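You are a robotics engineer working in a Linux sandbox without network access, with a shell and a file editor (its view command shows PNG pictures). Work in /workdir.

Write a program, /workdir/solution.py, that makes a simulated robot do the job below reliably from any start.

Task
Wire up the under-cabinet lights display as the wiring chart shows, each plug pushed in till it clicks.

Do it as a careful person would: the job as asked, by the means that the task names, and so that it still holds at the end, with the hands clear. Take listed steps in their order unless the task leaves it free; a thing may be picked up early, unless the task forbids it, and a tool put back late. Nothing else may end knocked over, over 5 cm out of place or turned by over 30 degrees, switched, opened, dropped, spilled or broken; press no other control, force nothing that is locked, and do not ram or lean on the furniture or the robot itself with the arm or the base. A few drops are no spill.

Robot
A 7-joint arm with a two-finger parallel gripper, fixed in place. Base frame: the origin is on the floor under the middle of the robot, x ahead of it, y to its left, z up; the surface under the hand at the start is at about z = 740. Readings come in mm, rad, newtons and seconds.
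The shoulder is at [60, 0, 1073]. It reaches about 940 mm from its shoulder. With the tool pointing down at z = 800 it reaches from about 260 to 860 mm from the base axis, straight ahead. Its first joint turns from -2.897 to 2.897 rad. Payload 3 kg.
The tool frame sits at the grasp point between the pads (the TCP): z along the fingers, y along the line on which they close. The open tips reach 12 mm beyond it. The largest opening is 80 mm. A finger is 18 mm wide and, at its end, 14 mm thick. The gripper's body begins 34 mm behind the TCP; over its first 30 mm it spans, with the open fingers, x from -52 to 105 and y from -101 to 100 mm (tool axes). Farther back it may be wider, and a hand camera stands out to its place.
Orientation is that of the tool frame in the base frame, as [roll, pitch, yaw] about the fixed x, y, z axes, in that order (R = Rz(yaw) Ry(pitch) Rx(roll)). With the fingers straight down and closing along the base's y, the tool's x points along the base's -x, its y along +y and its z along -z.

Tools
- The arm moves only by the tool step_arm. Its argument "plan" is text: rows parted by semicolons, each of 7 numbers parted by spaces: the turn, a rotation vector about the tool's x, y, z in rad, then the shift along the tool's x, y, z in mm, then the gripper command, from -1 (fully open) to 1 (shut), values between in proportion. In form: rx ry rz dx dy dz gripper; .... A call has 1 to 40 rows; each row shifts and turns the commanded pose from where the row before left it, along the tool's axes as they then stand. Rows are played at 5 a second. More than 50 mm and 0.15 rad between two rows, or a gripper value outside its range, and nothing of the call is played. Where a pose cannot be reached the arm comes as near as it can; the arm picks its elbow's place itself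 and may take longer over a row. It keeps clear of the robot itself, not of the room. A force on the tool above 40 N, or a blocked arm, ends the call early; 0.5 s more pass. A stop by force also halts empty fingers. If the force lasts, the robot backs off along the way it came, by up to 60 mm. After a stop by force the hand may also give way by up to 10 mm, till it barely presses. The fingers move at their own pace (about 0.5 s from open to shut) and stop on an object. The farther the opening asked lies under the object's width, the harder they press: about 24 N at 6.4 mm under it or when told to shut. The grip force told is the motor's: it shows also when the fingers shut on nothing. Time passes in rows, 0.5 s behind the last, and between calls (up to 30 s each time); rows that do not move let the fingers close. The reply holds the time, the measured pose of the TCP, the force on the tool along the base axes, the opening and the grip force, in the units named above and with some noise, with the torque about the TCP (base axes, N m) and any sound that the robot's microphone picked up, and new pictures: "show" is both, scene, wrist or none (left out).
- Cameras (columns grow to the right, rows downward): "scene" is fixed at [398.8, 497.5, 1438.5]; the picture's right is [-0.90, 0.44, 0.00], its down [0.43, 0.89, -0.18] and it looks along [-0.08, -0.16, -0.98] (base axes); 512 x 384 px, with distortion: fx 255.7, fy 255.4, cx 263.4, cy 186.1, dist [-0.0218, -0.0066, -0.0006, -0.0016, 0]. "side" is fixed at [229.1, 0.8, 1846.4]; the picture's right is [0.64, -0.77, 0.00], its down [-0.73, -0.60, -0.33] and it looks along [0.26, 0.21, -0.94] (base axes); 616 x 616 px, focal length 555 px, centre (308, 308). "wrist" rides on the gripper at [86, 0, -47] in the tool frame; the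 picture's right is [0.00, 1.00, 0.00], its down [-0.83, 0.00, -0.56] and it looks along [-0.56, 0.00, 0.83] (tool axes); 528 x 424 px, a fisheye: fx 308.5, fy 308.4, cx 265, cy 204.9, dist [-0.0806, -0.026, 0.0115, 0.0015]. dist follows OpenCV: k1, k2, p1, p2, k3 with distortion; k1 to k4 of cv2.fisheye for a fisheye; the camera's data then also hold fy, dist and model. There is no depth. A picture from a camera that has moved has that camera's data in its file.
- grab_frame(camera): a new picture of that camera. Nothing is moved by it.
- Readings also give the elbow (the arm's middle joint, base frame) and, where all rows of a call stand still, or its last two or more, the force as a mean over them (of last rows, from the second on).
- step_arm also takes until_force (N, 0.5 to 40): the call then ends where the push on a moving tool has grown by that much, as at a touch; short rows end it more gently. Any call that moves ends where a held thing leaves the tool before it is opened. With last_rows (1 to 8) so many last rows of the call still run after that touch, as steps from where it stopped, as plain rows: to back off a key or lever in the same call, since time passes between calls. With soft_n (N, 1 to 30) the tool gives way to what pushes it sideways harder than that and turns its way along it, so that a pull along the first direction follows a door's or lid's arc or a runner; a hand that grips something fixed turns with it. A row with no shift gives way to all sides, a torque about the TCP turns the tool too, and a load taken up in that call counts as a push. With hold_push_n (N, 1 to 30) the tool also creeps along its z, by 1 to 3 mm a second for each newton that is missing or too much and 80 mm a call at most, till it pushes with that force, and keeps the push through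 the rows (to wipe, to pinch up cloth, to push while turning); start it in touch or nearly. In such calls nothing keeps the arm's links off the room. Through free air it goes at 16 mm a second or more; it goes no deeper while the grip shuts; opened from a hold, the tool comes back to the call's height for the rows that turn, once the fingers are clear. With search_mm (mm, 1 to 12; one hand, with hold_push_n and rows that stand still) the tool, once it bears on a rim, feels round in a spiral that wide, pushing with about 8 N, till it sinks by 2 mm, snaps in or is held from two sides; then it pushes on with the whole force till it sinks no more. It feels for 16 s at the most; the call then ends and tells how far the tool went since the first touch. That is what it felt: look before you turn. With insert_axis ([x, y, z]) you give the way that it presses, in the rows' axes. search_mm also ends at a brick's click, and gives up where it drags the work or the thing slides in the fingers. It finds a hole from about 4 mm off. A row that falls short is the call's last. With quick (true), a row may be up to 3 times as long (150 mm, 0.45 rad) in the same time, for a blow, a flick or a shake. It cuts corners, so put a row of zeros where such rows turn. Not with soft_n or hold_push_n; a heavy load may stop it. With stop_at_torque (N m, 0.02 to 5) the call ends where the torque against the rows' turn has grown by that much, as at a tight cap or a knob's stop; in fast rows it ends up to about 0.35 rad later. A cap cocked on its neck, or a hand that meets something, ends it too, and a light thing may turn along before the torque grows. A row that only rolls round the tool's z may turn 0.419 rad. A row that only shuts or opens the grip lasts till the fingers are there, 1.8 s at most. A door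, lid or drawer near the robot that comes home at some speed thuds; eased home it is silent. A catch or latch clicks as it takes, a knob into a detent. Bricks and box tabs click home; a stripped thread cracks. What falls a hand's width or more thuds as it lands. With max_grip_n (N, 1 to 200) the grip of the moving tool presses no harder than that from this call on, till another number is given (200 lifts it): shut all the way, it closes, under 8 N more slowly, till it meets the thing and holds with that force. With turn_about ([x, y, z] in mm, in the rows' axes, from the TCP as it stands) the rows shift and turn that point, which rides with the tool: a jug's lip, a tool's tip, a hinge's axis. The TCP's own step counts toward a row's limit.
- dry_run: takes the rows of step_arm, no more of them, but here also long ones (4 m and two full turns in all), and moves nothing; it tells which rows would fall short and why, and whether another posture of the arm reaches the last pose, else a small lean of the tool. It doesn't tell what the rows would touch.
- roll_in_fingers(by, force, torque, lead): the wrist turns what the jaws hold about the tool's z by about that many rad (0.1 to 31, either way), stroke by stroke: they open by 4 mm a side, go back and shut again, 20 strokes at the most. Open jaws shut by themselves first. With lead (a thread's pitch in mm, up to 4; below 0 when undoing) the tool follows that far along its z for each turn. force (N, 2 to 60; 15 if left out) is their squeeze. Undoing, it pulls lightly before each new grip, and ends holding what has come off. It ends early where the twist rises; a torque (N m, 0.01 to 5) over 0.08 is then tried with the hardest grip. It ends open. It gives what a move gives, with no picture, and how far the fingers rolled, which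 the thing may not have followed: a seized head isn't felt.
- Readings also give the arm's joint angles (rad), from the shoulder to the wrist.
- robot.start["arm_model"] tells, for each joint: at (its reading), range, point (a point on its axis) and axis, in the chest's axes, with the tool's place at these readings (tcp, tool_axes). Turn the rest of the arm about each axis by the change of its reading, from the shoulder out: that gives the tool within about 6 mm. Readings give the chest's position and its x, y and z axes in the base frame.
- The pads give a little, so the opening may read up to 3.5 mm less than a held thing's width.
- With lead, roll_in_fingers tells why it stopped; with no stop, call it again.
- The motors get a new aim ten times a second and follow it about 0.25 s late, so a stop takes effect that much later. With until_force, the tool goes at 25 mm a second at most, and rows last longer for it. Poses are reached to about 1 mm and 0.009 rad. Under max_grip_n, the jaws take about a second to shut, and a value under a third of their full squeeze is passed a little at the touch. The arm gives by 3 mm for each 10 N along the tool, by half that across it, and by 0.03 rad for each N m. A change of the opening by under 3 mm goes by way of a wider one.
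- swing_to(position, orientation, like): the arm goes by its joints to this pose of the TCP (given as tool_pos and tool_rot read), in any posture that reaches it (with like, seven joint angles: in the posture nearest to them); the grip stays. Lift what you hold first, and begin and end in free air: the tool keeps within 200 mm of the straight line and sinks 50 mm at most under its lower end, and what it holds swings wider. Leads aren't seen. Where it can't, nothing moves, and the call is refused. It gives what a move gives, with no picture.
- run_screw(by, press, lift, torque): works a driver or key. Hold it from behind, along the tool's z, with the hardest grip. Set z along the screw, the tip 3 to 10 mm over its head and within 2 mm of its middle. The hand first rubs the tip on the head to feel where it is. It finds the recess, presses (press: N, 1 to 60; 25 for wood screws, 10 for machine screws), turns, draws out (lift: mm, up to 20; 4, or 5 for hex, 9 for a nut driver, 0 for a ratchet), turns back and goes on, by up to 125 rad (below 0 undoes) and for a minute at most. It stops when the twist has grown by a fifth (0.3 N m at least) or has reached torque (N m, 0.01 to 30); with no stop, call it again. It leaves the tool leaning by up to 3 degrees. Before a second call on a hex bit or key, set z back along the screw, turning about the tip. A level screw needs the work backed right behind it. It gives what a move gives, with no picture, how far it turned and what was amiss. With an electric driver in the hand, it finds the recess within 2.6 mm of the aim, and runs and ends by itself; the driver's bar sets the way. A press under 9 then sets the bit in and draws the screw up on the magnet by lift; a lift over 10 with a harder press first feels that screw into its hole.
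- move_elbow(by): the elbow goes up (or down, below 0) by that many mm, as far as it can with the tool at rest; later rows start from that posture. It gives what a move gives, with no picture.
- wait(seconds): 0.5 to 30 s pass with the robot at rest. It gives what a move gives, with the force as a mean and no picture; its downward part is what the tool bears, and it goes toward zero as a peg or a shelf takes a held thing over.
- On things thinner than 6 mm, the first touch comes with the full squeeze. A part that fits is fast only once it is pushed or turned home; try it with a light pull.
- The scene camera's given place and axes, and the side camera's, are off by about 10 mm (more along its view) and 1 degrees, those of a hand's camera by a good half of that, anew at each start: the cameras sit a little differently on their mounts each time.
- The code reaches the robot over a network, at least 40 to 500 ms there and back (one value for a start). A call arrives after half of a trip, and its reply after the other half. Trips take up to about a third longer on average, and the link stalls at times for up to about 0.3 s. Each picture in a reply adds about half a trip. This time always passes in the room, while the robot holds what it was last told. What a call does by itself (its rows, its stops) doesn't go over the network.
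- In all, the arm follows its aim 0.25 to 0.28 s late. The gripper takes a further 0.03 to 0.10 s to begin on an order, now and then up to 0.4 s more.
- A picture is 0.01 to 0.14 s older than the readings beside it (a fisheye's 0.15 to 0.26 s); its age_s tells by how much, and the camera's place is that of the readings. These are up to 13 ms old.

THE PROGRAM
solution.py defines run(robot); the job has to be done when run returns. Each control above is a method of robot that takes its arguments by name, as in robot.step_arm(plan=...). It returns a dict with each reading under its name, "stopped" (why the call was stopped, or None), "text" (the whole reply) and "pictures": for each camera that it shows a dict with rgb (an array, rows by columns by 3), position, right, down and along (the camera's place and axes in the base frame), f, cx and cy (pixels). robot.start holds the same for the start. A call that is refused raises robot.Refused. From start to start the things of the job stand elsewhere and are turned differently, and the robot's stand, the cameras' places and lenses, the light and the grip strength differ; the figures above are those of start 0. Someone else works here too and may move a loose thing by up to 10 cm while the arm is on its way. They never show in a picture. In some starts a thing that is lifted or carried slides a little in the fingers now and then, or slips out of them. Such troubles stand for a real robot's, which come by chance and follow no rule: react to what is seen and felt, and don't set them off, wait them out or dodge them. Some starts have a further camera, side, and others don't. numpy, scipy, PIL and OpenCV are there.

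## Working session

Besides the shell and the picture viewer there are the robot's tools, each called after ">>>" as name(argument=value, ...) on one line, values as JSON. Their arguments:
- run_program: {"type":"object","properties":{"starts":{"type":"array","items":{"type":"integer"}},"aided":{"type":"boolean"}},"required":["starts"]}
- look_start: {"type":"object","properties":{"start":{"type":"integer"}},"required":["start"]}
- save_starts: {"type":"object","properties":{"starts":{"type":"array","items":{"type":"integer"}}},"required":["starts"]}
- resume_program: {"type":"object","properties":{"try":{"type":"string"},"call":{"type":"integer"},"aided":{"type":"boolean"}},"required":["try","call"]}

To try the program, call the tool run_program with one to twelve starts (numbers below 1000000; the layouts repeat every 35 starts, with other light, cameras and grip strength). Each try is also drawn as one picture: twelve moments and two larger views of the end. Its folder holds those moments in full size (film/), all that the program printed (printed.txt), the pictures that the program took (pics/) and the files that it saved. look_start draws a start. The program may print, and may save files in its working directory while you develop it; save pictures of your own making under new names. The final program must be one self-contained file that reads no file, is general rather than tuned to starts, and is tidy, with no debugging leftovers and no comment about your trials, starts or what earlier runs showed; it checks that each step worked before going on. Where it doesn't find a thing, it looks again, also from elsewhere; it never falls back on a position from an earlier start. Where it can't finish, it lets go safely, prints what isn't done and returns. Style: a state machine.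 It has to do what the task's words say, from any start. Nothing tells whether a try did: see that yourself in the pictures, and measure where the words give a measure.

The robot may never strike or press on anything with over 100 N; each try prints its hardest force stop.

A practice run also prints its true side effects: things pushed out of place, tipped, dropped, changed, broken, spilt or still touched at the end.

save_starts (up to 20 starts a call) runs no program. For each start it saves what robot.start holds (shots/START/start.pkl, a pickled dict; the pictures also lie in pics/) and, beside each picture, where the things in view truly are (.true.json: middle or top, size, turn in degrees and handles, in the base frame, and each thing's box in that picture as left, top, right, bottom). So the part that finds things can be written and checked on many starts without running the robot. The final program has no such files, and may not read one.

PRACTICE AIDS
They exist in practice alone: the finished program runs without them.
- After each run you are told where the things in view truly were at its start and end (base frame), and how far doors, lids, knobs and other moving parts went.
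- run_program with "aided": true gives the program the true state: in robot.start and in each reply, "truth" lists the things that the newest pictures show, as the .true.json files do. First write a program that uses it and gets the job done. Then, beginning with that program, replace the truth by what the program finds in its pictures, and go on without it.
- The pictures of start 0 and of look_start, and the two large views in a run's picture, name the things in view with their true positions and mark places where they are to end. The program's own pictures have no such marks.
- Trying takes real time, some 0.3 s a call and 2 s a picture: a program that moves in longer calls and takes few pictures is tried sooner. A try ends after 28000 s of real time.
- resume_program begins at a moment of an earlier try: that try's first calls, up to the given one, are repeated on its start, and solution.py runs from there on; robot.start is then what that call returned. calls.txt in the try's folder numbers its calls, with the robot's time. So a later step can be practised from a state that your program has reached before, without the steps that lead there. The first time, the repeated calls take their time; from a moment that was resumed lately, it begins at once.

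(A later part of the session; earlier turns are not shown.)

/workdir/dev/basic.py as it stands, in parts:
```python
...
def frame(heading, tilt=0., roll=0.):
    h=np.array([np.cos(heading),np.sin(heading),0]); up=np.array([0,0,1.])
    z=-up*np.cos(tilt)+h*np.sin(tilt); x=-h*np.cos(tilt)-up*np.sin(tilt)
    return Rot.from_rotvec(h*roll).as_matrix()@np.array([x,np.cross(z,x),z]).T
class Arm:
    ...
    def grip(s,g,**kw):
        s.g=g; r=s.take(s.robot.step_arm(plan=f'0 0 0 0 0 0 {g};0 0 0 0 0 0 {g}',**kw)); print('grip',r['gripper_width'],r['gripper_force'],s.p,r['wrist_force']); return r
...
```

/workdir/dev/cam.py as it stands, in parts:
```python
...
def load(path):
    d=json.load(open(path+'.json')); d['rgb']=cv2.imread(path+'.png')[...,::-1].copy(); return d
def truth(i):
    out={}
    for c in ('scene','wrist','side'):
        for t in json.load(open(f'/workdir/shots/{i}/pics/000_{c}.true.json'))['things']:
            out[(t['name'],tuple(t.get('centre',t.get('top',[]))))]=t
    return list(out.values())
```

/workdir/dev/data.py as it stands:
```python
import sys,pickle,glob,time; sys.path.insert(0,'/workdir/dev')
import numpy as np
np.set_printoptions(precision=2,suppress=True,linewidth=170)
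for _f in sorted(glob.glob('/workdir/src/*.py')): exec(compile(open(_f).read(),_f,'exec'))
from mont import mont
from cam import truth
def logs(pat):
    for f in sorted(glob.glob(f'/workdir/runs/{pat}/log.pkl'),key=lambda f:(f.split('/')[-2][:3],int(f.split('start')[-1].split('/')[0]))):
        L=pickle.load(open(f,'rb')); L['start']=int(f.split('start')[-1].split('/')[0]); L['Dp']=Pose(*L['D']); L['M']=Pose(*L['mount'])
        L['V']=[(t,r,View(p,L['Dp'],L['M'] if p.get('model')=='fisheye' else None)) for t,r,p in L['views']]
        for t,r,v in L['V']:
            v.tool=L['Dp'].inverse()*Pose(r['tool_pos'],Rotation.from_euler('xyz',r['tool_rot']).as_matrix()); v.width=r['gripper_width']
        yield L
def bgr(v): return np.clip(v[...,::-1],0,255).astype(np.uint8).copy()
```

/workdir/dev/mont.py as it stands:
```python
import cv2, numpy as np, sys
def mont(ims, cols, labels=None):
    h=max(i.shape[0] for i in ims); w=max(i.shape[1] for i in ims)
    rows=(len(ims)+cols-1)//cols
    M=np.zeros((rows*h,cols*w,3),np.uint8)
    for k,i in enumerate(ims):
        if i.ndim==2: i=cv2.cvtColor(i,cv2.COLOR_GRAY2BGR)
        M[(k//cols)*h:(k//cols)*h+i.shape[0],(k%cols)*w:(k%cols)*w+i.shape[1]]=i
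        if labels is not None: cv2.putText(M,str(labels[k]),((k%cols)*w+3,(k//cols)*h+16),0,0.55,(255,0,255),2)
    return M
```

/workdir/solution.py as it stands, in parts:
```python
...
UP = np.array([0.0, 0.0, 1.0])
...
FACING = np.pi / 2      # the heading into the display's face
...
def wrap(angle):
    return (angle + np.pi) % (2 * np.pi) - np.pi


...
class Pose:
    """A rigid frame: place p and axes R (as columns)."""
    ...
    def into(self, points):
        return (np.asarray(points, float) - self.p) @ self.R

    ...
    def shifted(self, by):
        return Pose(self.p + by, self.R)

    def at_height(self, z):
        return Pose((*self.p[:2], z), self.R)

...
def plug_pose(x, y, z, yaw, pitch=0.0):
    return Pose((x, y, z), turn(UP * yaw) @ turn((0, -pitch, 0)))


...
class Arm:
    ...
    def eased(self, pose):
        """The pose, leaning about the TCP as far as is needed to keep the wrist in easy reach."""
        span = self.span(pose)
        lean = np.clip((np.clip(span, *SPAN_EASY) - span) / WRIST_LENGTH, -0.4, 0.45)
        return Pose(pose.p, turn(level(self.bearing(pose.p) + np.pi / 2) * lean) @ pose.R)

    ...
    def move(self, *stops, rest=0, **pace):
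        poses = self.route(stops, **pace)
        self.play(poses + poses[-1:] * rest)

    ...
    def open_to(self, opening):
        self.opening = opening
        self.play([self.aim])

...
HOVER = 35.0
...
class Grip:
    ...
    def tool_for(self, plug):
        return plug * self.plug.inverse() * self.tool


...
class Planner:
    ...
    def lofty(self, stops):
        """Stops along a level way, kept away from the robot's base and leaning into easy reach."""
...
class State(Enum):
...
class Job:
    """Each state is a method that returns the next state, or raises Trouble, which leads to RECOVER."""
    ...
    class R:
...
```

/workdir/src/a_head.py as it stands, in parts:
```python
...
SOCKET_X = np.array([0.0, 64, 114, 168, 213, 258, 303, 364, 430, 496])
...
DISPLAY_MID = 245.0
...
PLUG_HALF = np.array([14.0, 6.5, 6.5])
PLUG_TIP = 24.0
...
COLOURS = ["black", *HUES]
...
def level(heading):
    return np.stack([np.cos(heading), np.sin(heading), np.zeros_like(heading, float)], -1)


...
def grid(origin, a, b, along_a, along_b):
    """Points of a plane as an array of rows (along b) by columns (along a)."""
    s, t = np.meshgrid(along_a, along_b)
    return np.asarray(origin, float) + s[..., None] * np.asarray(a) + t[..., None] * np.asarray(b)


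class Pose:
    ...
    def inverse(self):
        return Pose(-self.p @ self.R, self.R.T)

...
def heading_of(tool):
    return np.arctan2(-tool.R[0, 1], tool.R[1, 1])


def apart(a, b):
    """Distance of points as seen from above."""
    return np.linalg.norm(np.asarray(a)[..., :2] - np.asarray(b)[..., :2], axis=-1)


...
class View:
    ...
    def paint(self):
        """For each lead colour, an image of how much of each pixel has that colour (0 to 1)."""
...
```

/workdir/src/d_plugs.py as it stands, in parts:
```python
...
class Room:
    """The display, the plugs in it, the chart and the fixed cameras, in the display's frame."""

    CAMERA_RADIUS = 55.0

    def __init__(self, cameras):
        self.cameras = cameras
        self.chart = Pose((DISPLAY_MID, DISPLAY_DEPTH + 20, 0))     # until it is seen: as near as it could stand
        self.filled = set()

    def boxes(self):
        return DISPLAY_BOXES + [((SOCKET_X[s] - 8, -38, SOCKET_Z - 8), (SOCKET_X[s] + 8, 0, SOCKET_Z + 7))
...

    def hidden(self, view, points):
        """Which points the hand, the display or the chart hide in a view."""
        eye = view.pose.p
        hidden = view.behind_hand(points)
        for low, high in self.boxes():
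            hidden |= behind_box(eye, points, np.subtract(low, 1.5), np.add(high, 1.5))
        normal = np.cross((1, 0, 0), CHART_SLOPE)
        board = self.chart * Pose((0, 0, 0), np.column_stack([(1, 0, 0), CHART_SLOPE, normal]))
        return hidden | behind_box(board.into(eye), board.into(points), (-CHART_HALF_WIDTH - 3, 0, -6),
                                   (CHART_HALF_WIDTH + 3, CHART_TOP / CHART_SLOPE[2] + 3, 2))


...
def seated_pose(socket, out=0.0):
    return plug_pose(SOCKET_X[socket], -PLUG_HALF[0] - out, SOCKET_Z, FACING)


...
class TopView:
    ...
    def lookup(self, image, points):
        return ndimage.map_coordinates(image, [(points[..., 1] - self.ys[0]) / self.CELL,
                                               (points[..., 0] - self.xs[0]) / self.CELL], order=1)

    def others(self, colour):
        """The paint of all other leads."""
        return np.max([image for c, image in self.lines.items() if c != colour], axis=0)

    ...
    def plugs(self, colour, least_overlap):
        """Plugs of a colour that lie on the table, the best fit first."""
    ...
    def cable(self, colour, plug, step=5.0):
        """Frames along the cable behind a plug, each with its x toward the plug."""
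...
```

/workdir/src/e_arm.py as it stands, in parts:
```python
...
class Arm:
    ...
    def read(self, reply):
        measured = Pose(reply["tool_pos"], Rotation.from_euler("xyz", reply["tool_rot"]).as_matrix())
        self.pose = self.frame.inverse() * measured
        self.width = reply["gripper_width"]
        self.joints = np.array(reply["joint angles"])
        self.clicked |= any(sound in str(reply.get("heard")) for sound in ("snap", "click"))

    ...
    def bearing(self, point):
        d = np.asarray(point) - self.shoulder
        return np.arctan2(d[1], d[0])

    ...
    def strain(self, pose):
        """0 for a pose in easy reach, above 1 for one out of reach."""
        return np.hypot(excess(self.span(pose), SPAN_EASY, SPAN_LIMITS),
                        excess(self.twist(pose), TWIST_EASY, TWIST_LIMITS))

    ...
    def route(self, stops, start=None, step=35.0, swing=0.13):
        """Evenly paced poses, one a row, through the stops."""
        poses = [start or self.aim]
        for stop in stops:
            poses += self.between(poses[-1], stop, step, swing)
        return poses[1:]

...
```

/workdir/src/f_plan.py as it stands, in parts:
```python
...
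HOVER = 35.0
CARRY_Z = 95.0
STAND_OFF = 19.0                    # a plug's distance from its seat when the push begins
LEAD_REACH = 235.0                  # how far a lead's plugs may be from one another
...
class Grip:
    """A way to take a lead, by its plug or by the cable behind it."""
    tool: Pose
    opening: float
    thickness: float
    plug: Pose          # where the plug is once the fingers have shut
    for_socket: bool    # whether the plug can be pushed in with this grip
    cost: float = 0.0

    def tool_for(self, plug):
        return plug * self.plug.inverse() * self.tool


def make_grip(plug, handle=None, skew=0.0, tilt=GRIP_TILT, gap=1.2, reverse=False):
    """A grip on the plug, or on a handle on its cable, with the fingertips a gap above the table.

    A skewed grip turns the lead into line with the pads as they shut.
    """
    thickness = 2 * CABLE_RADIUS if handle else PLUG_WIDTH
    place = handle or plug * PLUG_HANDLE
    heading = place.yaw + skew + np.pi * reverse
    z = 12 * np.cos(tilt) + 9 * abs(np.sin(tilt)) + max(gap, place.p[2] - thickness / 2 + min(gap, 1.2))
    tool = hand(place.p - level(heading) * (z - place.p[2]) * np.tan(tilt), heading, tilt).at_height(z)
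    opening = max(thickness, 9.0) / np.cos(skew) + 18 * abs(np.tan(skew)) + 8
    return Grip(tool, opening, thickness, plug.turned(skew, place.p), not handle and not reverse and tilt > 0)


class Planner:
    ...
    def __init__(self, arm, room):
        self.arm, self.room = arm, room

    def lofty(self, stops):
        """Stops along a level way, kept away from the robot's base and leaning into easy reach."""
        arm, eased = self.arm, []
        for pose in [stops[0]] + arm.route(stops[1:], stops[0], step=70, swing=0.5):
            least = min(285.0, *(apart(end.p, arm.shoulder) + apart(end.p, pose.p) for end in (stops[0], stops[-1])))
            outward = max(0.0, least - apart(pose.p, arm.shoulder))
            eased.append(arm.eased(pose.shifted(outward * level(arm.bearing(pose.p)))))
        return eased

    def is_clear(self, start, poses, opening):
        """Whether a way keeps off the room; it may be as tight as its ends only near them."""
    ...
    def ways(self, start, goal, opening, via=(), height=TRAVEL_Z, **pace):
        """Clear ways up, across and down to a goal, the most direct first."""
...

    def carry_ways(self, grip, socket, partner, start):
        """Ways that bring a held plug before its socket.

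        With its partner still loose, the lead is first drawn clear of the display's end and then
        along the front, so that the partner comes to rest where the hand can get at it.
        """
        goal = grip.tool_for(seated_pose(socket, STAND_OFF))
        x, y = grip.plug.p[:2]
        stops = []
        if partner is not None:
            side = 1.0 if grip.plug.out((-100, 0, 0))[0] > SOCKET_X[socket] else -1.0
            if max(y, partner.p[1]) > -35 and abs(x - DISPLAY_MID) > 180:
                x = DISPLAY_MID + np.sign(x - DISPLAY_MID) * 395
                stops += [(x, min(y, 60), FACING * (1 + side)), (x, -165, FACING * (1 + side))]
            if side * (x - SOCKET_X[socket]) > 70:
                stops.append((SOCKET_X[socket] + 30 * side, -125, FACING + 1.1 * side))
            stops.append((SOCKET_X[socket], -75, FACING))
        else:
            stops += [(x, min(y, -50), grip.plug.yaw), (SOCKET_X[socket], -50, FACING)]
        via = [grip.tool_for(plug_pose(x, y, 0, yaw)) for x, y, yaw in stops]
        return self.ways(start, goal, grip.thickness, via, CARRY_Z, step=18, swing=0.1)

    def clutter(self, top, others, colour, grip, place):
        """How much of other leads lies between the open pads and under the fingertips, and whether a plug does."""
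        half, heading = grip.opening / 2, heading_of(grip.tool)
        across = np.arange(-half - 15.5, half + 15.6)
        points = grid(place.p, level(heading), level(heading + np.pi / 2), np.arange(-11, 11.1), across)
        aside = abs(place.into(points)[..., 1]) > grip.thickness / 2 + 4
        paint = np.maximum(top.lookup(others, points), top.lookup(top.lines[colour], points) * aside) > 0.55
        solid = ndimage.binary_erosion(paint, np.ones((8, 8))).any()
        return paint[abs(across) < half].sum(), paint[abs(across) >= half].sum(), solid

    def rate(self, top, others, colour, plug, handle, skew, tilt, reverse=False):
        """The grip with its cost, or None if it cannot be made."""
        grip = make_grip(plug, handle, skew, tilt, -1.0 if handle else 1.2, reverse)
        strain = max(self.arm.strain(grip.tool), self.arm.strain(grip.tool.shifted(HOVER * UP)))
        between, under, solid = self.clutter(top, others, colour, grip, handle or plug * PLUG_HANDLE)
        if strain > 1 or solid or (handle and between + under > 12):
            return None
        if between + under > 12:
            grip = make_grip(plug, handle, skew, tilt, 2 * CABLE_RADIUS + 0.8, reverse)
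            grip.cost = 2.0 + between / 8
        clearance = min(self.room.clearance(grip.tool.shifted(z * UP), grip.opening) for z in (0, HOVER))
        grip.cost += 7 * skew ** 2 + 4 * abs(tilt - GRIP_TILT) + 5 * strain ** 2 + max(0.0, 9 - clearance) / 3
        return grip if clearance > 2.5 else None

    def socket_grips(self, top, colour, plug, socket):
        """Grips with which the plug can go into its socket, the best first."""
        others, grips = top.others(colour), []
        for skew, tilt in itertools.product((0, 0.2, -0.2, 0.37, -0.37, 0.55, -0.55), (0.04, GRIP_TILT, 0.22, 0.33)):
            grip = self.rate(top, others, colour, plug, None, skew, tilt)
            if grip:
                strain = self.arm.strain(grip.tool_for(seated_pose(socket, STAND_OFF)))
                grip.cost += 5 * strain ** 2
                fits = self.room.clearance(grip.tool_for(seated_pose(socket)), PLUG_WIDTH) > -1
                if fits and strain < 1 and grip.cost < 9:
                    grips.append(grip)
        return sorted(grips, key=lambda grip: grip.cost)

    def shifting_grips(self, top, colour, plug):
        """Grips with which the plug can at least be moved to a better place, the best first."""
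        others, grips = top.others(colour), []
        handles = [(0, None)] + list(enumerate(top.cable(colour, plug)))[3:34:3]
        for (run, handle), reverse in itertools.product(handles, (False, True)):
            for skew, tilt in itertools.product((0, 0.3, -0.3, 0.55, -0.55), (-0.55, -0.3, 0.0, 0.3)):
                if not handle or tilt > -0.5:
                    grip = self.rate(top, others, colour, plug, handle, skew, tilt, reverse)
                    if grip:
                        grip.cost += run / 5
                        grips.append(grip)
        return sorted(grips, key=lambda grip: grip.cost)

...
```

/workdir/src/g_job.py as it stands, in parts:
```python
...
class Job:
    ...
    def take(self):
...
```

```bash
cd /workdir && cat > dev/exp5.py <<'E'

def run(robot):
    np.set_printoptions(precision=1,suppress=True,linewidth=200)
    out=open('out.txt','w')
    def P(*a): print(*a,file=out,flush=True)
    job=Job(robot); arm=job.arm
    def f(p): return '(%4.0f %4.0f %3.0f|%4.0f %3.0f)'%(*p.p,np.degrees(p.yaw),np.degrees(np.arcsin(p.R[2,0])))
    def free(hx,s):
        for c in ('wrist','scene','side'):
            tr=robot.grab_frame(camera=c)['truth']
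            t=[plug_pose(*arm.frame.into(t['centre']),np.radians(t['yaw']+90)-arm.frame.yaw,np.radians(t['tilt']-90)) for t in tr if t['name']==f'{job.colour} plug']
            t=[p for p in t if np.linalg.norm(p.p-arm.pose.p)>20]
            if t:
                p=t[0]; return f(plug_pose(s*(p.p[0]-hx),*p.p[1:],s*wrap(FACING-p.yaw),np.arcsin(p.R[2,0])))
    st=State.FIND_DISPLAY
    while st is not State.CARRY:
        st=getattr(job,st.name.lower())()
        if st is State.NEXT_LEAD and len(job.wiring)>1:
            c='blue' if int(robot.start['tool_pos'][0])%2 else 'yellow'; job.wiring={c:job.wiring[c]}
    G=job.grip; s=1 if job.plug.into(job.partner.p)[1]<0 else -1
    P(job.colour,s,f(job.plug),f(job.partner),arm.shoulder)
    hx=400 if job.colour=='blue' else 360
    def T(x,y,z,a=0): return arm.eased(G.tool_for(plug_pose(hx+s*x,y,z,FACING+s*a)))
    arm.move(arm.aim.shifted(HOVER*UP),step=12)
    arm.move(*job.planner.lofty([arm.aim,arm.aim.at_height(395),T(0,-55,388)]),step=22,swing=.1,rest=3)
    P('hang',free(hx,s))
    V={'straight':[(0,-90,388),(0,-90,50)],
       'late back':[(0,-55,388),(0,-55,170),(0,-115,50)],
       'early back':[(0,-30,388),(0,-30,335),(0,-130,200),(0,-130,50)],
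       'away':[(70,-55,388),(70,-55,340),(0,-115,50)],
       'toward':[(-40,-55,388),(-40,-55,340),(0,-115,50)],
       'toe in':[(0,-55,388),(0,-55,170),(0,-115,50,.6),(0,-115,50)],
       'turned':[(0,-70,388,.7),(0,-70,170,.7),(0,-115,50,.3),(0,-115,50)],
       'low':[(0,-55,388),(0,-55,170),(0,-115,22)]}
    for i,(n,v) in enumerate(V.items()):
        try:
            arm.move(T(0,-80,300),T(*v[0]),step=25,rest=4)
            arm.move(*[T(*q) for q in v[1:]],step=18,swing=.1,rest=1); a=free(hx,s)
            arm.move(T(0,-36,50),step=18,rest=1); b=free(hx,s)
            arm.move(T(0,-60,70),T(-70,-60,70),T(-70,-36,50),step=18,rest=1); c=free(hx,s)
            arm.move(T(-70,-60,70),T(-140,-60,70),T(-140,-36,50),step=18,rest=1); d=free(hx,s)
            arm.move(T(-140,-70,80))
            P('%-11s'%n,a,b,c,d)
        except Trouble as e: P(n,e)
    arm.move(T(0,-90,60),T(0,-90,9)); arm.open_to(30); arm.move(arm.aim.shifted(UP*100))
E
cat src/*.py dev/exp5.py > solution.py
cat > /tmp/c.py <<'E'
import sys; sys.path.insert(0,'/workdir/dev')
from data import *
D=pickle.load(open('/workdir/dev/D.pkl','rb'))
for i in range(35):
    s=pickle.load(open(f'/workdir/shots/{i}/start.pkl','rb')); Dp=Pose(*D[i])
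    o=''
    for c in ('blue','black','yellow'):
        o+=f' {c} '+' '.join('(%d,%d|%d)'%(*Dp.into(t['centre'])[:2],np.degrees(wrap(np.radians(t['yaw']+90)-Dp.yaw))) for t in truth(i) if t['name']==c+' plug')
    print(i,int(s['tool_pos'][0])%2,o)
E
python3 /tmp/c.py
```

```text
0 1  blue (464,-122|-174) (457,-51|-174) black (-166,-6|18) (-144,-74|18) yellow (25,-102|-9) (14,-174|-9)
1 0  blue (510,-141|-163) (490,-72|-163) black (-116,30|-13) (-133,-38|-13) yellow (-58,-60|-20) (-83,-127|-20)
2 0  blue (608,-89|-163) (589,-20|-163) black (-84,-17|-6) (-94,-89|-6) yellow (82,-77|0) (82,-148|0)
3 0  blue (457,-168|-156) (427,-102|-156) black (-111,11|0) (-112,-60|0) yellow (10,-72|-26) (-21,-136|-26)
4 0  blue (454,-147|152) (488,-83|152) black (-113,6|13) (-97,-63|13) yellow (-8,-91|-16) (-28,-160|-16)
5 1  blue (576,-128|-180) (576,-57|-180) black (25,-91|28) (60,-154|28) yellow (-50,-105|5) (-41,-177|6)
6 1  blue (554,-169|-167) (538,-99|-167) black (-95,96|-29) (-134,29|-29) yellow (35,-95|-6) (27,-166|-6)
7 1  blue (540,-112|176) (543,-40|178) black (35,-81|23) (64,-146|24) yellow (-73,-108|5) (-65,-180|6)
8 0  blue (598,-134|-163) (578,-65|-163) black (-119,7|-6) (-128,-64|-6) yellow (42,-78|-26) (10,-143|-26)
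9 0  blue (584,-112|-163) (562,-44|-163) black (66,-86|-39) (21,-143|-39) yellow (-68,-113|-8) (-79,-183|-8)
10 0  blue (602,-104|-176) (597,-33|-176) black (0,-65|-2) (2,-138|0) yellow (-79,-115|-22) (-106,-179|-23)
11 0  blue (590,-137|-157) (562,-71|-157) black (-95,-13|-34) (-135,-72|-34) yellow (-66,-85|23) (-36,-151|23)
12 1  blue (540,-153|145) (582,-95|145) black (-140,13|-31) (-178,-48|-31) yellow (-78,-84|9) (-67,-155|9)
13 0  blue (603,-133|-165) (584,-64|-165) black (-114,14|1) (-112,-57|1) yellow (65,-31|9) (75,-103|9)
14 0  blue (527,-93|-153) (495,-29|-153) black (29,-116|-35) (-11,-176|-35) yellow (-99,-99|9) (-88,-170|9)
15 1  blue (449,-119|167) (466,-49|167) black (31,-52|-9) (37,-128|-3) yellow (-30,-89|-22) (-49,-136|-14)
16 0  blue (517,-150|172) (527,-79|172) black (11,-104|-18) (-10,-173|-18) yellow (-121,-45|-27) (-156,-109|-27)
17 1  blue (556,-93|-139) (509,-39|-139) black (-116,-9|-8) (-127,-80|-6) yellow (-34,-63|-24) (-64,-128|-23)
18 0  blue (554,-153|150) (590,-91|150) black (-102,0|-8) (-111,-71|-8) yellow (30,-73|-9) (17,-145|-9)
19 1  blue (574,-129|-153) (542,-64|-153) black (-164,-12|22) (-138,-79|22) yellow (-54,-82|38) (-10,-138|38)
20 1  blue (469,-165|167) (483,-94|167) black (-131,5|-7) (-140,-66|-7) yellow (-11,-110|16) (8,-179|16)
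21 1  blue (612,-79|-176) (608,-7|-176) black (-99,-18|-17) (-120,-86|-17) yellow (80,-58|-4) (75,-130|-4)
22 1  blue (514,-171|179) (514,-99|179) black (-96,78|-4) (-102,7|-4) yellow (-10,-119|-3) (-13,-191|-3)
23 0  blue (594,-160|149) (630,-98|149) black (-125,8|-16) (-146,-60|-16) yellow (2,-46|17) (22,-115|17)
24 1  blue (486,-172|-153) (452,-108|-153) black (27,-100|36) (69,-158|36) yellow (-84,-110|-8) (-93,-181|-8)
25 1  blue (636,-83|-167) (633,-12|-171) black (-120,92|2) (-116,22|4) yellow (-59,-28|0) (-57,-99|0)
26 1  blue (567,-162|156) (596,-96|156) black (-105,-7|-29) (-140,-68|-29) yellow (72,-143|-38) (27,-199|-38)
27 0  blue (592,-105|-154) (562,-39|-154) black (0,-78|-11) (-13,-149|-11) yellow (-91,-69|-17) (-111,-139|-15)
28 0  blue (549,-156|-160) (523,-89|-160) black (-123,-66|7) (-113,-138|7) yellow (24,-65|27) (57,-129|27)
29 1  blue (415,-179|162) (437,-111|162) black (-128,-13|-13) (-144,-83|-13) yellow (-72,-60|-8) (-81,-132|-8)
30 0  blue (523,-165|-152) (489,-101|-152) black (-147,-58|13) (-129,-130|14) yellow (-65,-96|13) (-43,-166|12)
31 0  blue (481,-146|173) (490,-74|173) black (-120,5|9) (-109,-65|9) yellow (50,-132|2) (53,-204|2)
32 1  blue (547,-114|-178) (545,-42|-178) black (-153,69|2) (-150,-1|1) yellow (-105,-62|-31) (-142,-123|-31)
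33 1  blue (557,-182|172) (567,-111|172) black (-9,-51|28) (24,-114|28) yellow (-56,-98|-9) (-67,-169|-9)
34 1  blue (527,-174|148) (565,-113|148) black (-29,-80|-3) (-34,-152|-3) yellow (-109,-28|-16) (-129,-97|-18)
```

>>> run_program(starts=[0,5,21,2,8,13], aided=true)

```text
start 0: the program ran to its end; ended at 210 s after 130 calls; force stops 0; side effects: none; picture: runs/012_start0/film.png
truly, at the start (base frame, mm): black lead middle [69.0, 594.0, 743.0]; black plug middle [176.0, 573.0, 746.0], turned -120.0 degrees; black plug middle [140.0, 511.0, 746.0], turned -120.0 degrees; green lead middle [307.0, 720.0, 743.0]; green plug middle [401.0, 664.0, 746.0], turned -140.0 degrees; green plug middle [346.0, 618.0, 746.0], turned -140.0 degrees; red lead middle [805.0, -30.0, 743.0]; red plug middle [705.0, 14.0, 746.0], turned 47.0 degrees; red plug middle [755.0, 67.0, 746.0], turned 47.0 degrees; yellow lead middle [146.0, 433.0, 743.0]; yellow plug middle [233.0, 366.0, 746.0], turned -147.0 degrees; yellow plug middle [172.0, 327.0, 746.0], turned -147.0 degrees; blue lead middle [612.0, -15.0, 743.0]; blue plug middle [512.0, 27.0, 746.0], turned 48.0 degrees; blue plug middle [560.0, 80.0, 746.0], turned 48.0 degrees
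truly, at the end (base frame, mm): black lead middle [69.0, 594.0, 743.0]; black plug middle [176.0, 573.0, 746.0], turned -120.0 degrees; black plug middle [140.0, 511.0, 746.0], turned -120.0 degrees; green lead middle [307.0, 720.0, 743.0]; green plug middle [401.0, 664.0, 746.0], turned -140.0 degrees; green plug middle [346.0, 618.0, 746.0], turned -140.0 degrees; red lead middle [805.0, -30.0, 743.0]; red plug middle [705.0, 14.0, 746.0], turned 47.0 degrees; red plug middle [755.0, 67.0, 746.0], turned 47.0 degrees; yellow lead middle [146.0, 433.0, 743.0]; yellow plug middle [233.0, 366.0, 746.0], turned -147.0 degrees; yellow plug middle [172.0, 327.0, 746.0], turned -147.0 degrees; blue lead middle [464.0, 26.0, 743.0]; blue plug middle [511.0, 115.0, 748.0], turned -50.0 degrees; blue plug middle [566.0, 75.0, 746.0], turned -52.0 degrees; wiring chart middle [613.0, 520.0, 873.0], turned -46.0 degrees

start 5: the program ran to its end; ended at 213 s after 130 calls; force stops 0; side effects: none; picture: runs/012_start5/film.png
truly, at the start (base frame, mm): black lead middle [255.0, 227.0, 743.0]; black plug middle [339.0, 158.0, 746.0], turned -149.0 degrees; black plug middle [277.0, 121.0, 746.0], turned -149.0 degrees; green lead middle [555.0, 310.0, 743.0]; green plug middle [592.0, 208.0, 746.0], turned -179.0 degrees; green plug middle [520.0, 207.0, 746.0], turned -179.0 degrees; red lead middle [492.0, -556.0, 743.0]; red plug middle [429.0, -467.0, 746.0], turned 16.0 degrees; red plug middle [498.0, -447.0, 746.0], turned 16.0 degrees; yellow lead middle [271.0, 330.0, 744.0]; yellow plug middle [322.0, 234.0, 746.0], turned -172.0 degrees; yellow plug middle [251.0, 222.0, 747.0], turned -171.0 degrees; blue lead middle [361.0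, -495.0, 743.0]; blue plug middle [321.0, -394.0, 746.0], turned 2.0 degrees; blue plug middle [392.0, -391.0, 746.0], turned 2.0 degrees; wiring chart middle [645.0, -176.0, 873.0], turned -81.0 degrees
truly, at the end (base frame, mm): black lead middle [255.0, 227.0, 743.0]; black plug middle [339.0, 158.0, 746.0], turned -149.0 degrees; black plug middle [277.0, 121.0, 746.0], turned -149.0 degrees; green lead middle [555.0, 310.0, 743.0]; green plug middle [592.0, 208.0, 746.0], turned -179.0 degrees; green plug middle [520.0, 207.0, 746.0], turned -179.0 degrees; red lead middle [492.0, -556.0, 743.0]; red plug middle [429.0, -467.0, 746.0], turned 16.0 degrees; red plug middle [498.0, -447.0, 746.0], turned 16.0 degrees; yellow lead middle [271.0, 330.0, 744.0]; yellow plug middle [322.0, 234.0, 746.0], turned -172.0 degrees; yellow plug middle [251.0, 222.0, 747.0], turned -171.0 degrees; blue lead middle [242.0, -240.0, 743.0]; blue plug middle [345.0, -222.0, 748.0], turned -99.0 degrees; blue plug middle [340.0, -293.0, 746.0], turned -104.0 degrees; wiring chart middle [645.0, -176.0, 873.0], turned -81.0 degrees

start 21: the program crashed; ended at 243 s after 128 calls; force stops 1, the hardest at 40 N; side effects: cl blue pluga is still touched; picture: runs/012_start21/film.png
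truly, at the start (base frame, mm): black lead middle [91.0, 638.0, 743.0]; black plug middle [172.0, 564.0, 746.0], turned -151.0 degrees; black plug middle [109.0, 530.0, 746.0], turned -151.0 degrees; green lead middle [201.0, 713.0, 743.0]; green plug middle [276.0, 634.0, 746.0], turned -156.0 degrees; green plug middle [211.0, 604.0, 746.0], turned -156.0 degrees; red lead middle [833.0, 179.0, 743.0]; red plug middle [726.0, 162.0, 746.0], turned 80.0 degrees; red plug middle [739.0, 233.0, 746.0], turned 80.0 degrees; yellow lead middle [177.0, 462.0, 743.0]; yellow plug middle [273.0, 410.0, 746.0], turned -138.0 degrees; yellow plug middle [220.0, 362.0, 746.0], turned -138.0 degrees; blue lead middle [743.0, -14.0, 743.0]; blue plug middle [641.0, 25.0, 746.0], turned 50.0 degrees; blue plug middle [688.0, 80.0, 746.0], turned 50.0 degrees; wiring chart middle [575.0, 522.0, 873.0], turned -27.0 degrees
truly, at the end (base frame, mm): black lead middle [91.0, 638.0, 743.0]; black plug middle [172.0, 564.0, 746.0], turned -151.0 degrees; black plug middle [109.0, 530.0, 746.0], turned -151.0 degrees; green lead middle [201.0, 713.0, 743.0]; green plug middle [276.0, 634.0, 746.0], turned -156.0 degrees; green plug middle [211.0, 604.0, 746.0], turned -156.0 degrees; red lead middle [833.0, 179.0, 743.0]; red plug middle [726.0, 162.0, 746.0], turned 80.0 degrees; red plug middle [739.0, 233.0, 746.0], turned 80.0 degrees; yellow lead middle [177.0, 462.0, 743.0]; yellow plug middle [273.0, 410.0, 746.0], turned -138.0 degrees; yellow plug middle [220.0, 362.0, 746.0], turned -138.0 degrees; blue lead middle [415.0, 67.0, 743.0]; blue plug middle [463.0, 152.0, 748.0], turned -45.0 degrees; blue plug middle [515.0, 122.0, 746.0], turned -49.0 degrees; wiring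 chart middle [575.0, 522.0, 873.0], turned -27.0 degrees
Traceback (most recent call last):
  File "solution.py", line 1480, in run
    arm.move(T(0,-90,60),T(0,-90,9)); arm.open_to(30); arm.move(arm.aim.shifted(UP*100))
    ~~~~~~~~^^^^^^^^^^^^^^^^^^^^^^^^
  File "solution.py", line 770, in move
    self.play(poses + poses[-1:] * rest)
    ~~~~~~~~~^^^^^^^^^^^^^^^^^^^^^^^^^^^
  File "solution.py", line 759, in play
    raise Trouble(reply["stopped"])
<run_path>.Trouble: stopped in row 7: the force on the tool passed its limit at 40 N (the readings are from after the stop); the commanded pose is now the measured one

start 2: the program ran to its end; ended at 219 s after 138 calls; force stops 0; side effects: none; picture: runs/012_start2/film.png
truly, at the start (base frame, mm): black lead middle [70.0, 636.0, 743.0]; black plug middle [160.0, 575.0, 746.0], turned -143.0 degrees; black plug middle [102.0, 532.0, 746.0], turned -143.0 degrees; green lead middle [126.0, 734.0, 743.0]; green plug middle [229.0, 698.0, 746.0], turned -129.0 degrees; green plug middle [184.0, 642.0, 746.0], turned -129.0 degrees; red lead middle [808.0, 49.0, 743.0]; red plug middle [742.0, 136.0, 746.0], turned 18.0 degrees; red plug middle [811.0, 158.0, 746.0], turned 18.0 degrees; yellow lead middle [133.0, 460.0, 743.0]; yellow plug middle [234.0, 413.0, 746.0], turned -137.0 degrees; yellow plug middle [182.0, 364.0, 746.0], turned -137.0 degrees; blue lead middle [697.0, 6.0, 743.0]; blue plug middle [590.0, 26.0, 746.0], turned 60.0 degrees; blue plug middle [626.0, 88.0, 746.0], turned 60.0 degrees; wiring chart middle [541.0, 554.0, 873.0], turned -43.0 degrees
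truly, at the end (base frame, mm): black lead middle [70.0, 636.0, 743.0]; black plug middle [160.0, 575.0, 746.0], turned -143.0 degrees; black plug middle [102.0, 532.0, 746.0], turned -143.0 degrees; green lead middle [126.0, 734.0, 743.0]; green plug middle [229.0, 698.0, 746.0], turned -129.0 degrees; green plug middle [184.0, 642.0, 746.0], turned -129.0 degrees; red lead middle [808.0, 49.0, 743.0]; red plug middle [742.0, 136.0, 746.0], turned 18.0 degrees; red plug middle [811.0, 158.0, 746.0], turned 18.0 degrees; yellow lead middle [367.0, 137.0, 743.0]; yellow plug middle [434.0, 226.0, 746.0], turned -54.0 degrees; yellow plug middle [445.0, 190.0, 747.0], turned -39.0 degrees; blue lead middle [697.0, 6.0, 743.0]; blue plug middle [590.0, 26.0, 746.0], turned 60.0 degrees; blue plug middle [626.0, 88.0, 746.0], turned 60.0 degrees; wiring chart middle [541.0, 554.0, 873.0], turned -43.0 degrees

start 8: the program ran to its end; ended at 277 s after 139 calls; force stops 0; side effects: none; picture: runs/012_start8/film.png
truly, at the start (base frame, mm): black lead middle [394.0, 347.0, 743.0]; black plug middle [421.0, 241.0, 746.0], turned 175.0 degrees; black plug middle [349.0, 247.0, 746.0], turned 175.0 degrees; green lead middle [601.0, 270.0, 743.0]; green plug middle [655.0, 175.0, 746.0], turned -170.0 degrees; green plug middle [584.0, 162.0, 746.0], turned -170.0 degrees; red lead middle [561.0, -580.0, 743.0]; red plug middle [514.0, -482.0, 746.0], turned 6.0 degrees; red plug middle [586.0, -474.0, 746.0], turned 6.0 degrees; yellow lead middle [319.0, 190.0, 743.0]; yellow plug middle [340.0, 76.0, 746.0], turned 156.0 degrees; yellow plug middle [274.0, 105.0, 746.0], turned 156.0 degrees; blue lead middle [370.0, -569.0, 743.0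]; blue plug middle [304.0, -482.0, 746.0], turned 18.0 degrees; blue plug middle [372.0, -460.0, 746.0], turned 18.0 degrees
truly, at the end (base frame, mm): black lead middle [394.0, 347.0, 743.0]; black plug middle [421.0, 241.0, 746.0], turned 175.0 degrees; black plug middle [349.0, 247.0, 746.0], turned 175.0 degrees; green lead middle [601.0, 270.0, 743.0]; green plug middle [655.0, 175.0, 746.0], turned -170.0 degrees; green plug middle [584.0, 162.0, 746.0], turned -170.0 degrees; red lead middle [561.0, -580.0, 743.0]; red plug middle [514.0, -482.0, 746.0], turned 6.0 degrees; red plug middle [586.0, -474.0, 746.0], turned 6.0 degrees; yellow lead middle [239.0, -255.0, 743.0]; yellow plug middle [305.0, -174.0, 746.0], turned -83.0 degrees; yellow plug middle [344.0, -238.0, 748.0], turned -79.0 degrees; blue lead middle [370.0, -569.0, 743.0]; blue plug middle [304.0, -482.0, 746.0], turned 18.0 degrees; blue plug middle [372.0, -460.0, 746.0], turned 18.0 degrees; wiring chart middle [711.0, -126.0, 873.0], turned -74.0 degrees

start 13: the program crashed; ended at 263 s after 136 calls; force stops 1, the hardest at 40 N; side effects: cl yellow plugb is still touched; picture: runs/012_start13/film.png
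truly, at the start (base frame, mm): black lead middle [401.0, 343.0, 744.0]; black plug middle [440.0, 241.0, 746.0], turned -178.0 degrees; black plug middle [368.0, 239.0, 746.0], turned -178.0 degrees; green lead middle [439.0, 353.0, 743.0]; green plug middle [480.0, 252.0, 746.0], turned -177.0 degrees; green plug middle [408.0, 249.0, 746.0], turned -177.0 degrees; red lead middle [551.0, -584.0, 743.0]; red plug middle [464.0, -518.0, 746.0], turned 34.0 degrees; red plug middle [524.0, -478.0, 746.0], turned 34.0 degrees; yellow lead middle [342.0, 158.0, 743.0]; yellow plug middle [394.0, 62.0, 746.0], turned -171.0 degrees; yellow plug middle [322.0, 51.0, 746.0], turned -171.0 degrees; blue lead middle [354.0, -566.0, 743.0]; blue plug middle [293.0, -476.0, 746.0], turned 15.0 degrees; blue plug middle [362.0, -457.0, 746.0], turned 15.0 degrees; wiring chart middle [643.0, -106.0, 873.0], turned -98.0 degrees
truly, at the end (base frame, mm): black lead middle [401.0, 343.0, 744.0]; black plug middle [440.0, 241.0, 746.0], turned -178.0 degrees; black plug middle [368.0, 239.0, 746.0], turned -178.0 degrees; green lead middle [439.0, 353.0, 743.0]; green plug middle [408.0, 249.0, 746.0], turned -177.0 degrees; red lead middle [551.0, -584.0, 743.0]; red plug middle [464.0, -518.0, 746.0], turned 34.0 degrees; red plug middle [524.0, -478.0, 746.0], turned 34.0 degrees; yellow lead middle [241.0, -207.0, 743.0]; yellow plug middle [340.0, -150.0, 746.0], turned -73.0 degrees; yellow plug middle [344.0, -233.0, 747.0], turned -90.0 degrees; blue lead middle [354.0, -566.0, 743.0]; blue plug middle [293.0, -476.0, 746.0], turned 15.0 degrees; blue plug middle [362.0, -457.0, 746.0], turned 15.0 degrees; wiring chart middle [643.0, -106.0, 873.0], turned -98.0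 degrees
Traceback (most recent call last):
  File "solution.py", line 1480, in run
    arm.move(T(0,-90,60),T(0,-90,9)); arm.open_to(30); arm.move(arm.aim.shifted(UP*100))
    ~~~~~~~~^^^^^^^^^^^^^^^^^^^^^^^^
  File "solution.py", line 770, in move
    self.play(poses + poses[-1:] * rest)
    ~~~~~~~~~^^^^^^^^^^^^^^^^^^^^^^^^^^^
  File "solution.py", line 759, in play
    raise Trouble(reply["stopped"])
<run_path>.Trouble: stopped in row 7: the force on the tool passed its limit at 40 N (the readings are from after the stop); the commanded pose is now the measured one
```

```bash
cd /workdir; for d in runs/012_*; do echo $d; cut -c1-150 $d/out.txt | tr -s ' '; done
```

```text
runs/012_start0
blue 1 ( 469 -149 6|-177 0) ( 465 -77 6|-177 0) [ 168.5 -487.4 332.5]
hang ( -24 -115 56| 177 -85)
straight ( 18 -77 6| -19 0) ( 25 -53 6| -19 0) ( 24 -49 6| 2 0) ( 21 -47 6| 26 0)
late back ( 87 -95 6| 14 0) ( 96 -87 6| 21 0) ( 95 -85 6| 36 0) ( 84 -86 6| 55 0)
early back ( 16 -131 7| -17 0) ( 61 -69 6| 4 0) ( 61 -67 6| 21 0) ( 56 -65 6| 40 0)
away ( 71 -116 6| 11 0) ( 94 -94 6| 24 0) ( 94 -93 6| 36 0) ( 86 -92 6| 55 0)
toward ( 33 -99 6| -6 0) ( 55 -61 6| -2 0) ( 55 -58 6| 14 0) ( 50 -58 6| 36 0)
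toe in ( 68 -73 6| -22 0) ( 74 -59 6| -0 0) ( 72 -57 6| 19 0) ( 66 -57 6| 41 0)
turned ( 65 -34 6| -19 0) ( 65 -34 6| -19 0) ( 62 -33 6| 9 0) ( 56 -34 6| 33 0)
low ( 78 -78 6| 2 0) ( 85 -68 6| 10 0) ( 83 -67 6| 25 0) ( 75 -68 6| 46 0)
runs/012_start13
yellow -1 ( 75 -108 6| 9 0) ( 64 -37 6| 9 -0) [ 127.1 -370.3 332.4]
hang ( 47 -136 58| 168 -80)
straight ( 56 -79 5| -1 0) ( 64 -66 5| 2 0) ( 64 -63 5| 20 0) ( 59 -63 5| 41 0)
late back ( 87 -88 5| 5 0) ( 93 -81 5| 18 0) ( 92 -79 5| 32 0) ( 84 -81 5| 52 0)
early back ( -10 -132 5| -40 0) ( 1 -50 5| -36 0) ( 0 -45 5| -12 0) ( -2 -42 5| 15 0)
away ( 95 -119 5| 22 0) ( 108 -110 5| 32 0) ( 107 -108 5| 45 0) ( 96 -109 5| 64 0)
toward ( -50 -140 5| -66 0) ( -58 -116 5| -99 0) ( -93 -67 5| -63 0) ( -95 -49 5| -22 0)
toe in ( 113 -128 5| 7 0) ( 121 -120 5| 37 0) ( 120 -118 5| 52 0) ( 94 -119 5| 66 0)
turned ( -4 -93 5| -49 0) ( -5 -50 5| -41 0) ( -6 -44 5| -15 0) ( -8 -41 5| 12 0)
low ( 95 -90 5| 12 0) ( 101 -83 5| 21 0) ( 99 -82 5| 35 0) ( 89 -84 5| 55 0)
runs/012_start2
yellow -1 ( 47 -144 6| -2 -0) ( 50 -72 6| -1 -0) [ 219.2 -487.9 332.5]
hang ( 41 -124 57| 171 -78)
straight ( 84 -87 6| 9 0) ( 86 -85 6| 10 0) ( 86 -82 6| 29 0) ( 78 -83 6| 48 0)
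late back ( 71 -88 6| 7 0) ( 80 -76 6| 11 0) ( 80 -76 6| 24 0) ( 73 -76 6| 45 0)
early back ( 23 -105 6| -14 0) ( 49 -57 6| -9 0) ( 48 -55 6| 7 0) ( 44 -54 6| 31 0)
away ( 77 -101 6| 7 0) ( 92 -85 6| 18 0) ( 91 -84 6| 30 0) ( 83 -85 6| 50 0)
toward ( 22 -97 6| -14 0) ( 44 -53 6| -10 0) ( 45 -51 6| 5 0) ( 41 -51 6| 28 0)
toe in ( 40 -60 6| -30 0) ( 44 -46 6| -20 0) ( 44 -43 6| 2 0) ( 40 -43 6| 27 0)
turned ( 57 -42 6| -22 0) ( 57 -42 6| -22 0) ( 56 -39 6| 4 0) ( 51 -39 6| 29 0)
low ( 35 -72 6| -14 0) ( 45 -52 6| -16 0) ( 45 -49 6| 3 0) ( 42 -49 6| 27 0)
runs/012_start21
blue 1 ( 611 -58 6|-176 0) ( 605 13 6|-176 0) [ 219.6 -487.3 332.7]
hang ( 38 -137 62| 169 -82)
straight ( 32 -99 6| -6 0) ( 54 -63 6| 2 0) ( 52 -61 6| 17 0) ( 48 -60 6| 37 0)
late back ( 89 -210 6| -82 0) ( 91 -181 6| 66 0) ( 92 -180 6| 70 0) ( 84 -177 6| 82 0)
early back ( -18 -136 7| -28 0) ( 8 -61 6| -25 0) ( 9 -53 6| -2 0) ( 7 -51 6| 22 0)
away ( 90 -110 6| 20 0) ( 100 -103 6| 29 0) ( 98 -101 6| 41 0) ( 84 -103 6| 60 0)
toward ( -15 -90 6| -20 0) ( -5 -58 6| -32 0) ( -4 -51 6| -11 0) ( -6 -48 6| 15 0)
toe in ( 52 -98 6| -19 0) ( 65 -70 6| 6 0) ( 64 -68 6| 23 0) ( 59 -68 6| 43 0)
turned ( 20 -49 6| -30 0) ( 21 -49 6| -31 0) ( 19 -44 6| -3 0) ( 15 -43 6| 22 0)
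low ( 56 -85 6| -0 0) ( 65 -70 6| 4 0) ( 64 -68 6| 20 0) ( 59 -68 6| 42 0)
runs/012_start5
blue 1 ( 569 -110 6|-178 0) ( 566 -38 6|-178 0) [ 175.4 -369.4 332.9]
hang ( -14 -117 57| 174 -86)
straight ( 55 -96 6| 2 0) ( 71 -74 6| 11 0) ( 70 -72 6| 26 0) ( 64 -72 6| 45 0)
late back ( 79 -87 6| 5 0) ( 86 -78 6| 15 0) ( 85 -76 6| 29 0) ( 70 -79 6| 51 0)
early back ( 5 -133 6| -25 0) ( 43 -56 6| -7 0) ( 42 -54 6| 10 0) ( 38 -53 6| 33 0)
away ( 92 -117 6| 22 0) ( 105 -108 6| 32 0) ( 104 -106 6| 45 0) ( 81 -108 6| 61 0)
toward ( -1 -96 6| -20 0) ( 12 -48 6| -26 0) ( 11 -44 6| -5 0) ( 8 -43 6| 21 0)
toe in ( 93 -91 6| -5 0) ( 97 -83 6| 20 0) ( 95 -81 6| 36 0) ( 71 -87 6| 54 0)
turned ( 6 -67 6| -35 0) ( 8 -48 6| -33 0) ( 6 -43 6| -7 0) ( 3 -41 6| 20 0)
low ( 83 -92 6| 9 0) ( 91 -82 6| 19 0) ( 89 -80 6| 34 0) ( 72 -83 6| 53 0)
runs/012_start8
yellow -1 ( 21 -157 6| -24 -0) ( 50 -91 6| -23 0) [ 126.4 -369.3 332.9]
hang ( -10 -122 57|-166 -75)
straight ( 70 -115 6| 1 0) ( 86 -107 6| 18 0) ( 85 -106 6| 30 0) ( 67 -109 6| 45 0)
late back ( 25 -95 6| -28 0) ( 55 -62 6| -10 0) ( 55 -61 6| 7 0) ( 47 -63 6| 29 0)
early back ( -17 -107 6| -55 0) ( 9 -38 6| -41 0) ( 10 -35 6| -16 0) ( 6 -37 6| 9 0)
away ( 72 -95 6| -12 0) ( 82 -88 6| 7 0) ( 81 -87 6| 22 0) ( 58 -94 6| 40 0)
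toward ( -40 -76 6| -49 0) ( -32 -42 6| -67 0) ( -30 -35 6| -35 0) ( -31 -34 6| -6 0)
toe in ( 23 -52 6| -40 0) ( 24 -50 6| -40 0) ( 26 -44 6| -9 0) ( 21 -45 6| 16 0)
turned ( 51 -57 6| -31 0) ( 55 -51 6| -20 0) ( 54 -50 6| 3 0) ( 41 -57 6| 26 0)
low ( 116 -116 6| 20 0) ( 117 -116 6| 23 0) ( 115 -114 6| 40 0) ( 58 -124 6| 48 0)
```

```bash
cd /workdir && cp -r src /tmp/src_v1 && python3 - <<'E'
import re
def sub(path, old, new, count=1):
    s=open(path).read(); assert old in s, (path, old[:60]); open(path,'w').write(s.replace(old,new,count))
def between(path, a, b, new):
    s=open(path).read(); i=s.index(a); j=s.index(b,i); open(path,'w').write(s[:i]+new+s[j:])

d='src/d_plugs.py'
sub(d,'CAMERA_RADIUS = 55.0','CAMERA_RADIUS = 30.0')
sub(d,'''    def hidden(self, view, points):''','''    def ceiling(self, tool):
        """How high the hand may go at a place and still pass under the fixed cameras."""
        wrist = tool.out((0, 0, -250))
        return min(camera[2] - 345 + 2 * max(0.0, apart(wrist, camera) - 140) for camera in self.cameras)

    def hidden(self, view, points):''')
s=open(d).read()
s+='''
    def lying_on(self, colour, plugs):
        """The colours of the leads that cross over the cable behind some plugs."""
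        frames = [frame for plug in plugs for frame in self.cable(colour, plug)[:-2]]
        points = np.array([frame.out((x, 0, 0)) for frame in frames for x in (0, 1.7, 3.3)]).reshape(-1, 3)
        gaps = points[self.lookup(ndimage.maximum_filter(self.paint[colour], 2), points) < 0.6]
        return {c for c in COLOURS if c != colour and (self.lookup(self.paint[c], gaps) > 0.5).any()}

    def loose_end(self, colour, anchor):
        """Where the cable goes out of sight, as the pose of a plug there; None if no cable is seen."""
        labels, count = ndimage.label(ndimage.binary_dilation(self.lines[colour] > 0.5, iterations=2))
        sizes = ndimage.sum(self.lines[colour] > 0.5, labels, np.arange(1, count + 1))
        if not count or sizes.max() < 60:
            return None
        points = self.points[np.isin(labels, 1 + np.flatnonzero(sizes >= 60)) & (self.lines[colour] > 0.5)]
        end = points[apart(points, points.mean(0) if anchor is None else anchor).argmax()]
        near = points[apart(points, end) < 20]
        ahead = np.linalg.svd(near - near.mean(0), full_matrices=False)[2][0]
        ahead *= np.sign(ahead @ (end - near.mean(0))) or 1
        return plug_pose(*(near.mean(0) + PLUG_TIP * ahead)[:2], PLUG_HALF[2], np.arctan2(ahead[1], ahead[0]))
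'''
open(d,'w').write(s)

f='src/f_plan.py'
sub(f,'CARRY_Z = 95.0\n','''CARRY_Z = 82.0
HANG_Z, TOUCH_Z = 395.0, 348.0      # heights of the hand at which a lead hangs free, and just touches the table
HANG_BEHIND = 72.0                  # how far behind the held plug the other one hangs
LANDING_Y = -108.0                  # where before the display a free plug is set down
''')
sub(f,'''    for_socket: bool    # whether the plug can be pushed in with this grip
''','')
sub(f,', not handle and not reverse and tilt > 0)',')')
sub(f,'''        return plug * self.plug.inverse() * self.tool

''','''        return plug * self.plug.inverse() * self.tool

    def plug_at(self, tool):
        return tool * self.tool.inverse() * self.plug


@dataclass
class Landing:
    """Where a lead's free plug is set down while the held one goes into its socket."""
    socket: int
    side: int           # 1 if the free plug belongs to the right of the held one, else -1
    x: float
    cost: float

''')
sub(f,'''        self.arm, self.room = arm, room
''','''        self.arm, self.room = arm, room
        self.bumps = []     # grips on the way to which the hand met something
''')
sub(f,'''            eased.append(arm.eased(pose.shifted(outward * level(arm.bearing(pose.p)))))
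''','''            pose = pose.shifted(outward * level(arm.bearing(pose.p)))
            eased.append(arm.eased(pose.at_height(min(pose.p[2], self.room.ceiling(arm.eased(pose))))))
''')
sub(f,'"""Stops along a level way, kept away from the robot\'s base and leaning into easy reach."""','"""Stops along a way, kept away from the robot\'s base and the cameras, and leaning into easy reach."""')
between(f,'    def carry_ways(','    def clutter(','''    def hanging_ways(self, grip, landing, start):
        """Ways that lift a lead clear of the others, take it round the display's end and set its free plug down.

        The hand moves away from the free plug as it sinks, so that the lead opens into its loop.
        """
        hanging = grip.plug.out((-HANG_BEHIND, 0, 0))
        x, y = hanging[:2]
        if y > -20:
            x = DISPLAY_MID + np.sign(x - DISPLAY_MID) * max(abs(x - DISPLAY_MID), 370)
        across = [start] + [start.shifted((x, at, hanging[2]) - hanging) for at in (y, min(y, LANDING_Y))]
        touch = grip.tool_for(plug_pose(landing.x - 20 * landing.side, LANDING_Y + 47, 0, FACING))
        end = touch.shifted((-70 * landing.side, -60, 0)).at_height(60)
        for height, upright in itertools.product((HANG_Z, 280.0, 180.0), (0.0, 70.0)):
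            up = start.shifted(upright * UP)
            stops = [up] + [pose.at_height(height) for pose in across]
            stops += [touch.at_height(HANG_Z), touch.at_height(TOUCH_Z), end]
            poses = self.arm.route([up] + self.lofty(stops), start, step=20, swing=0.1)
            if self.is_clear(start, poses, grip.thickness):
                yield poses

    def carry_ways(self, grip, socket, start):
        """Low ways that bring a held plug before its socket."""
        goal = grip.tool_for(seated_pose(socket, STAND_OFF))
        via = [start.shifted((0, min(0.0, -62 - start.p[1]), 0)), grip.tool_for(seated_pose(socket, 46))]
        return self.ways(start, goal, grip.thickness, via, CARRY_Z, step=18, swing=0.1)

''')
sub(f,'''        grip.cost += 7 * skew ** 2''','''        for bump in self.bumps:
            if apart(bump.p, grip.tool.p) < 10:
                grip.cost += 4 + 8 * (abs(np.sin(heading_of(bump) - heading_of(grip.tool))) < 0.3)
        grip.cost += 7 * skew ** 2''')
sub(f,'''                strain = self.arm.strain(grip.tool_for(seated_pose(socket, STAND_OFF)))
                grip.cost += 5 * strain ** 2
''','''                strain = self.arm.strain(grip.tool_for(seated_pose(socket, STAND_OFF)))
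                grip.cost += 5 * strain ** 2
''')
sub(f,'''    def shifting_grips(''','''    def landing(self, top, colour, sockets, side):
        """The best place, on one side of a socket, where the free plug will lie in the open and be easy to take."""
        litter = (top.others(colour) > 0.5).astype(np.float32)
        landings = []
        for (socket, other), reach in itertools.product((sockets, sockets[::-1]), np.arange(95, 236, 20.0)):
            x = SOCKET_X[socket] + side * reach
            swept = grid((x, LANDING_Y, 0), (side, 0, 0), (0, 1, 0), np.arange(-50, 46, 1.5), np.arange(-50, 36, 1.5))
            crossed = side * (other - socket) < 0
            landings.append((Landing(socket, side, x, 250 * top.lookup(litter, swept).mean() + reach / 100
                                     + crossed * abs(SOCKET_X[other] - SOCKET_X[socket]) / 25), other))
        landings = sorted(landings, key=lambda choice: choice[0].cost)[:7]
        for landing, other in landings:
            yaw = FACING - 0.05 * side - (landing.x - SOCKET_X[landing.socket]) / 240
            for y in (LANDING_Y - 12, LANDING_Y + 12):
                grips = self.socket_grips(top, colour, plug_pose(landing.x, y, PLUG_HALF[2], yaw), other, lifted=True)
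                landing.cost += (grips[0].cost if grips else NO_GRIP_COST) / 2
        return min((landing for landing, _ in landings), key=lambda landing: landing.cost)

    def shifting_grips(''')
E
grep -n "others" src/f_plan.py
```

```text
112:        """Ways that lift a lead clear of the others, take it round the display's end and set its free plug down.
137:    def clutter(self, top, others, colour, grip, place):
143:        paint = np.maximum(top.lookup(others, points), top.lookup(top.lines[colour], points) * aside) > 0.55
147:    def rate(self, top, others, colour, plug, handle, skew, tilt, reverse=False):
151:        between, under, solid = self.clutter(top, others, colour, grip, handle or plug * PLUG_HANDLE)
166:        others, grips = top.others(colour), []
168:            grip = self.rate(top, others, colour, plug, None, skew, tilt)
179:        litter = (top.others(colour) > 0.5).astype(np.float32)
197:        others, grips = top.others(colour), []
202:                    grip = self.rate(top, others, colour, plug, handle, skew, tilt, reverse)
210:        bare = top.table * (top.others(colour) < 0.5)
```

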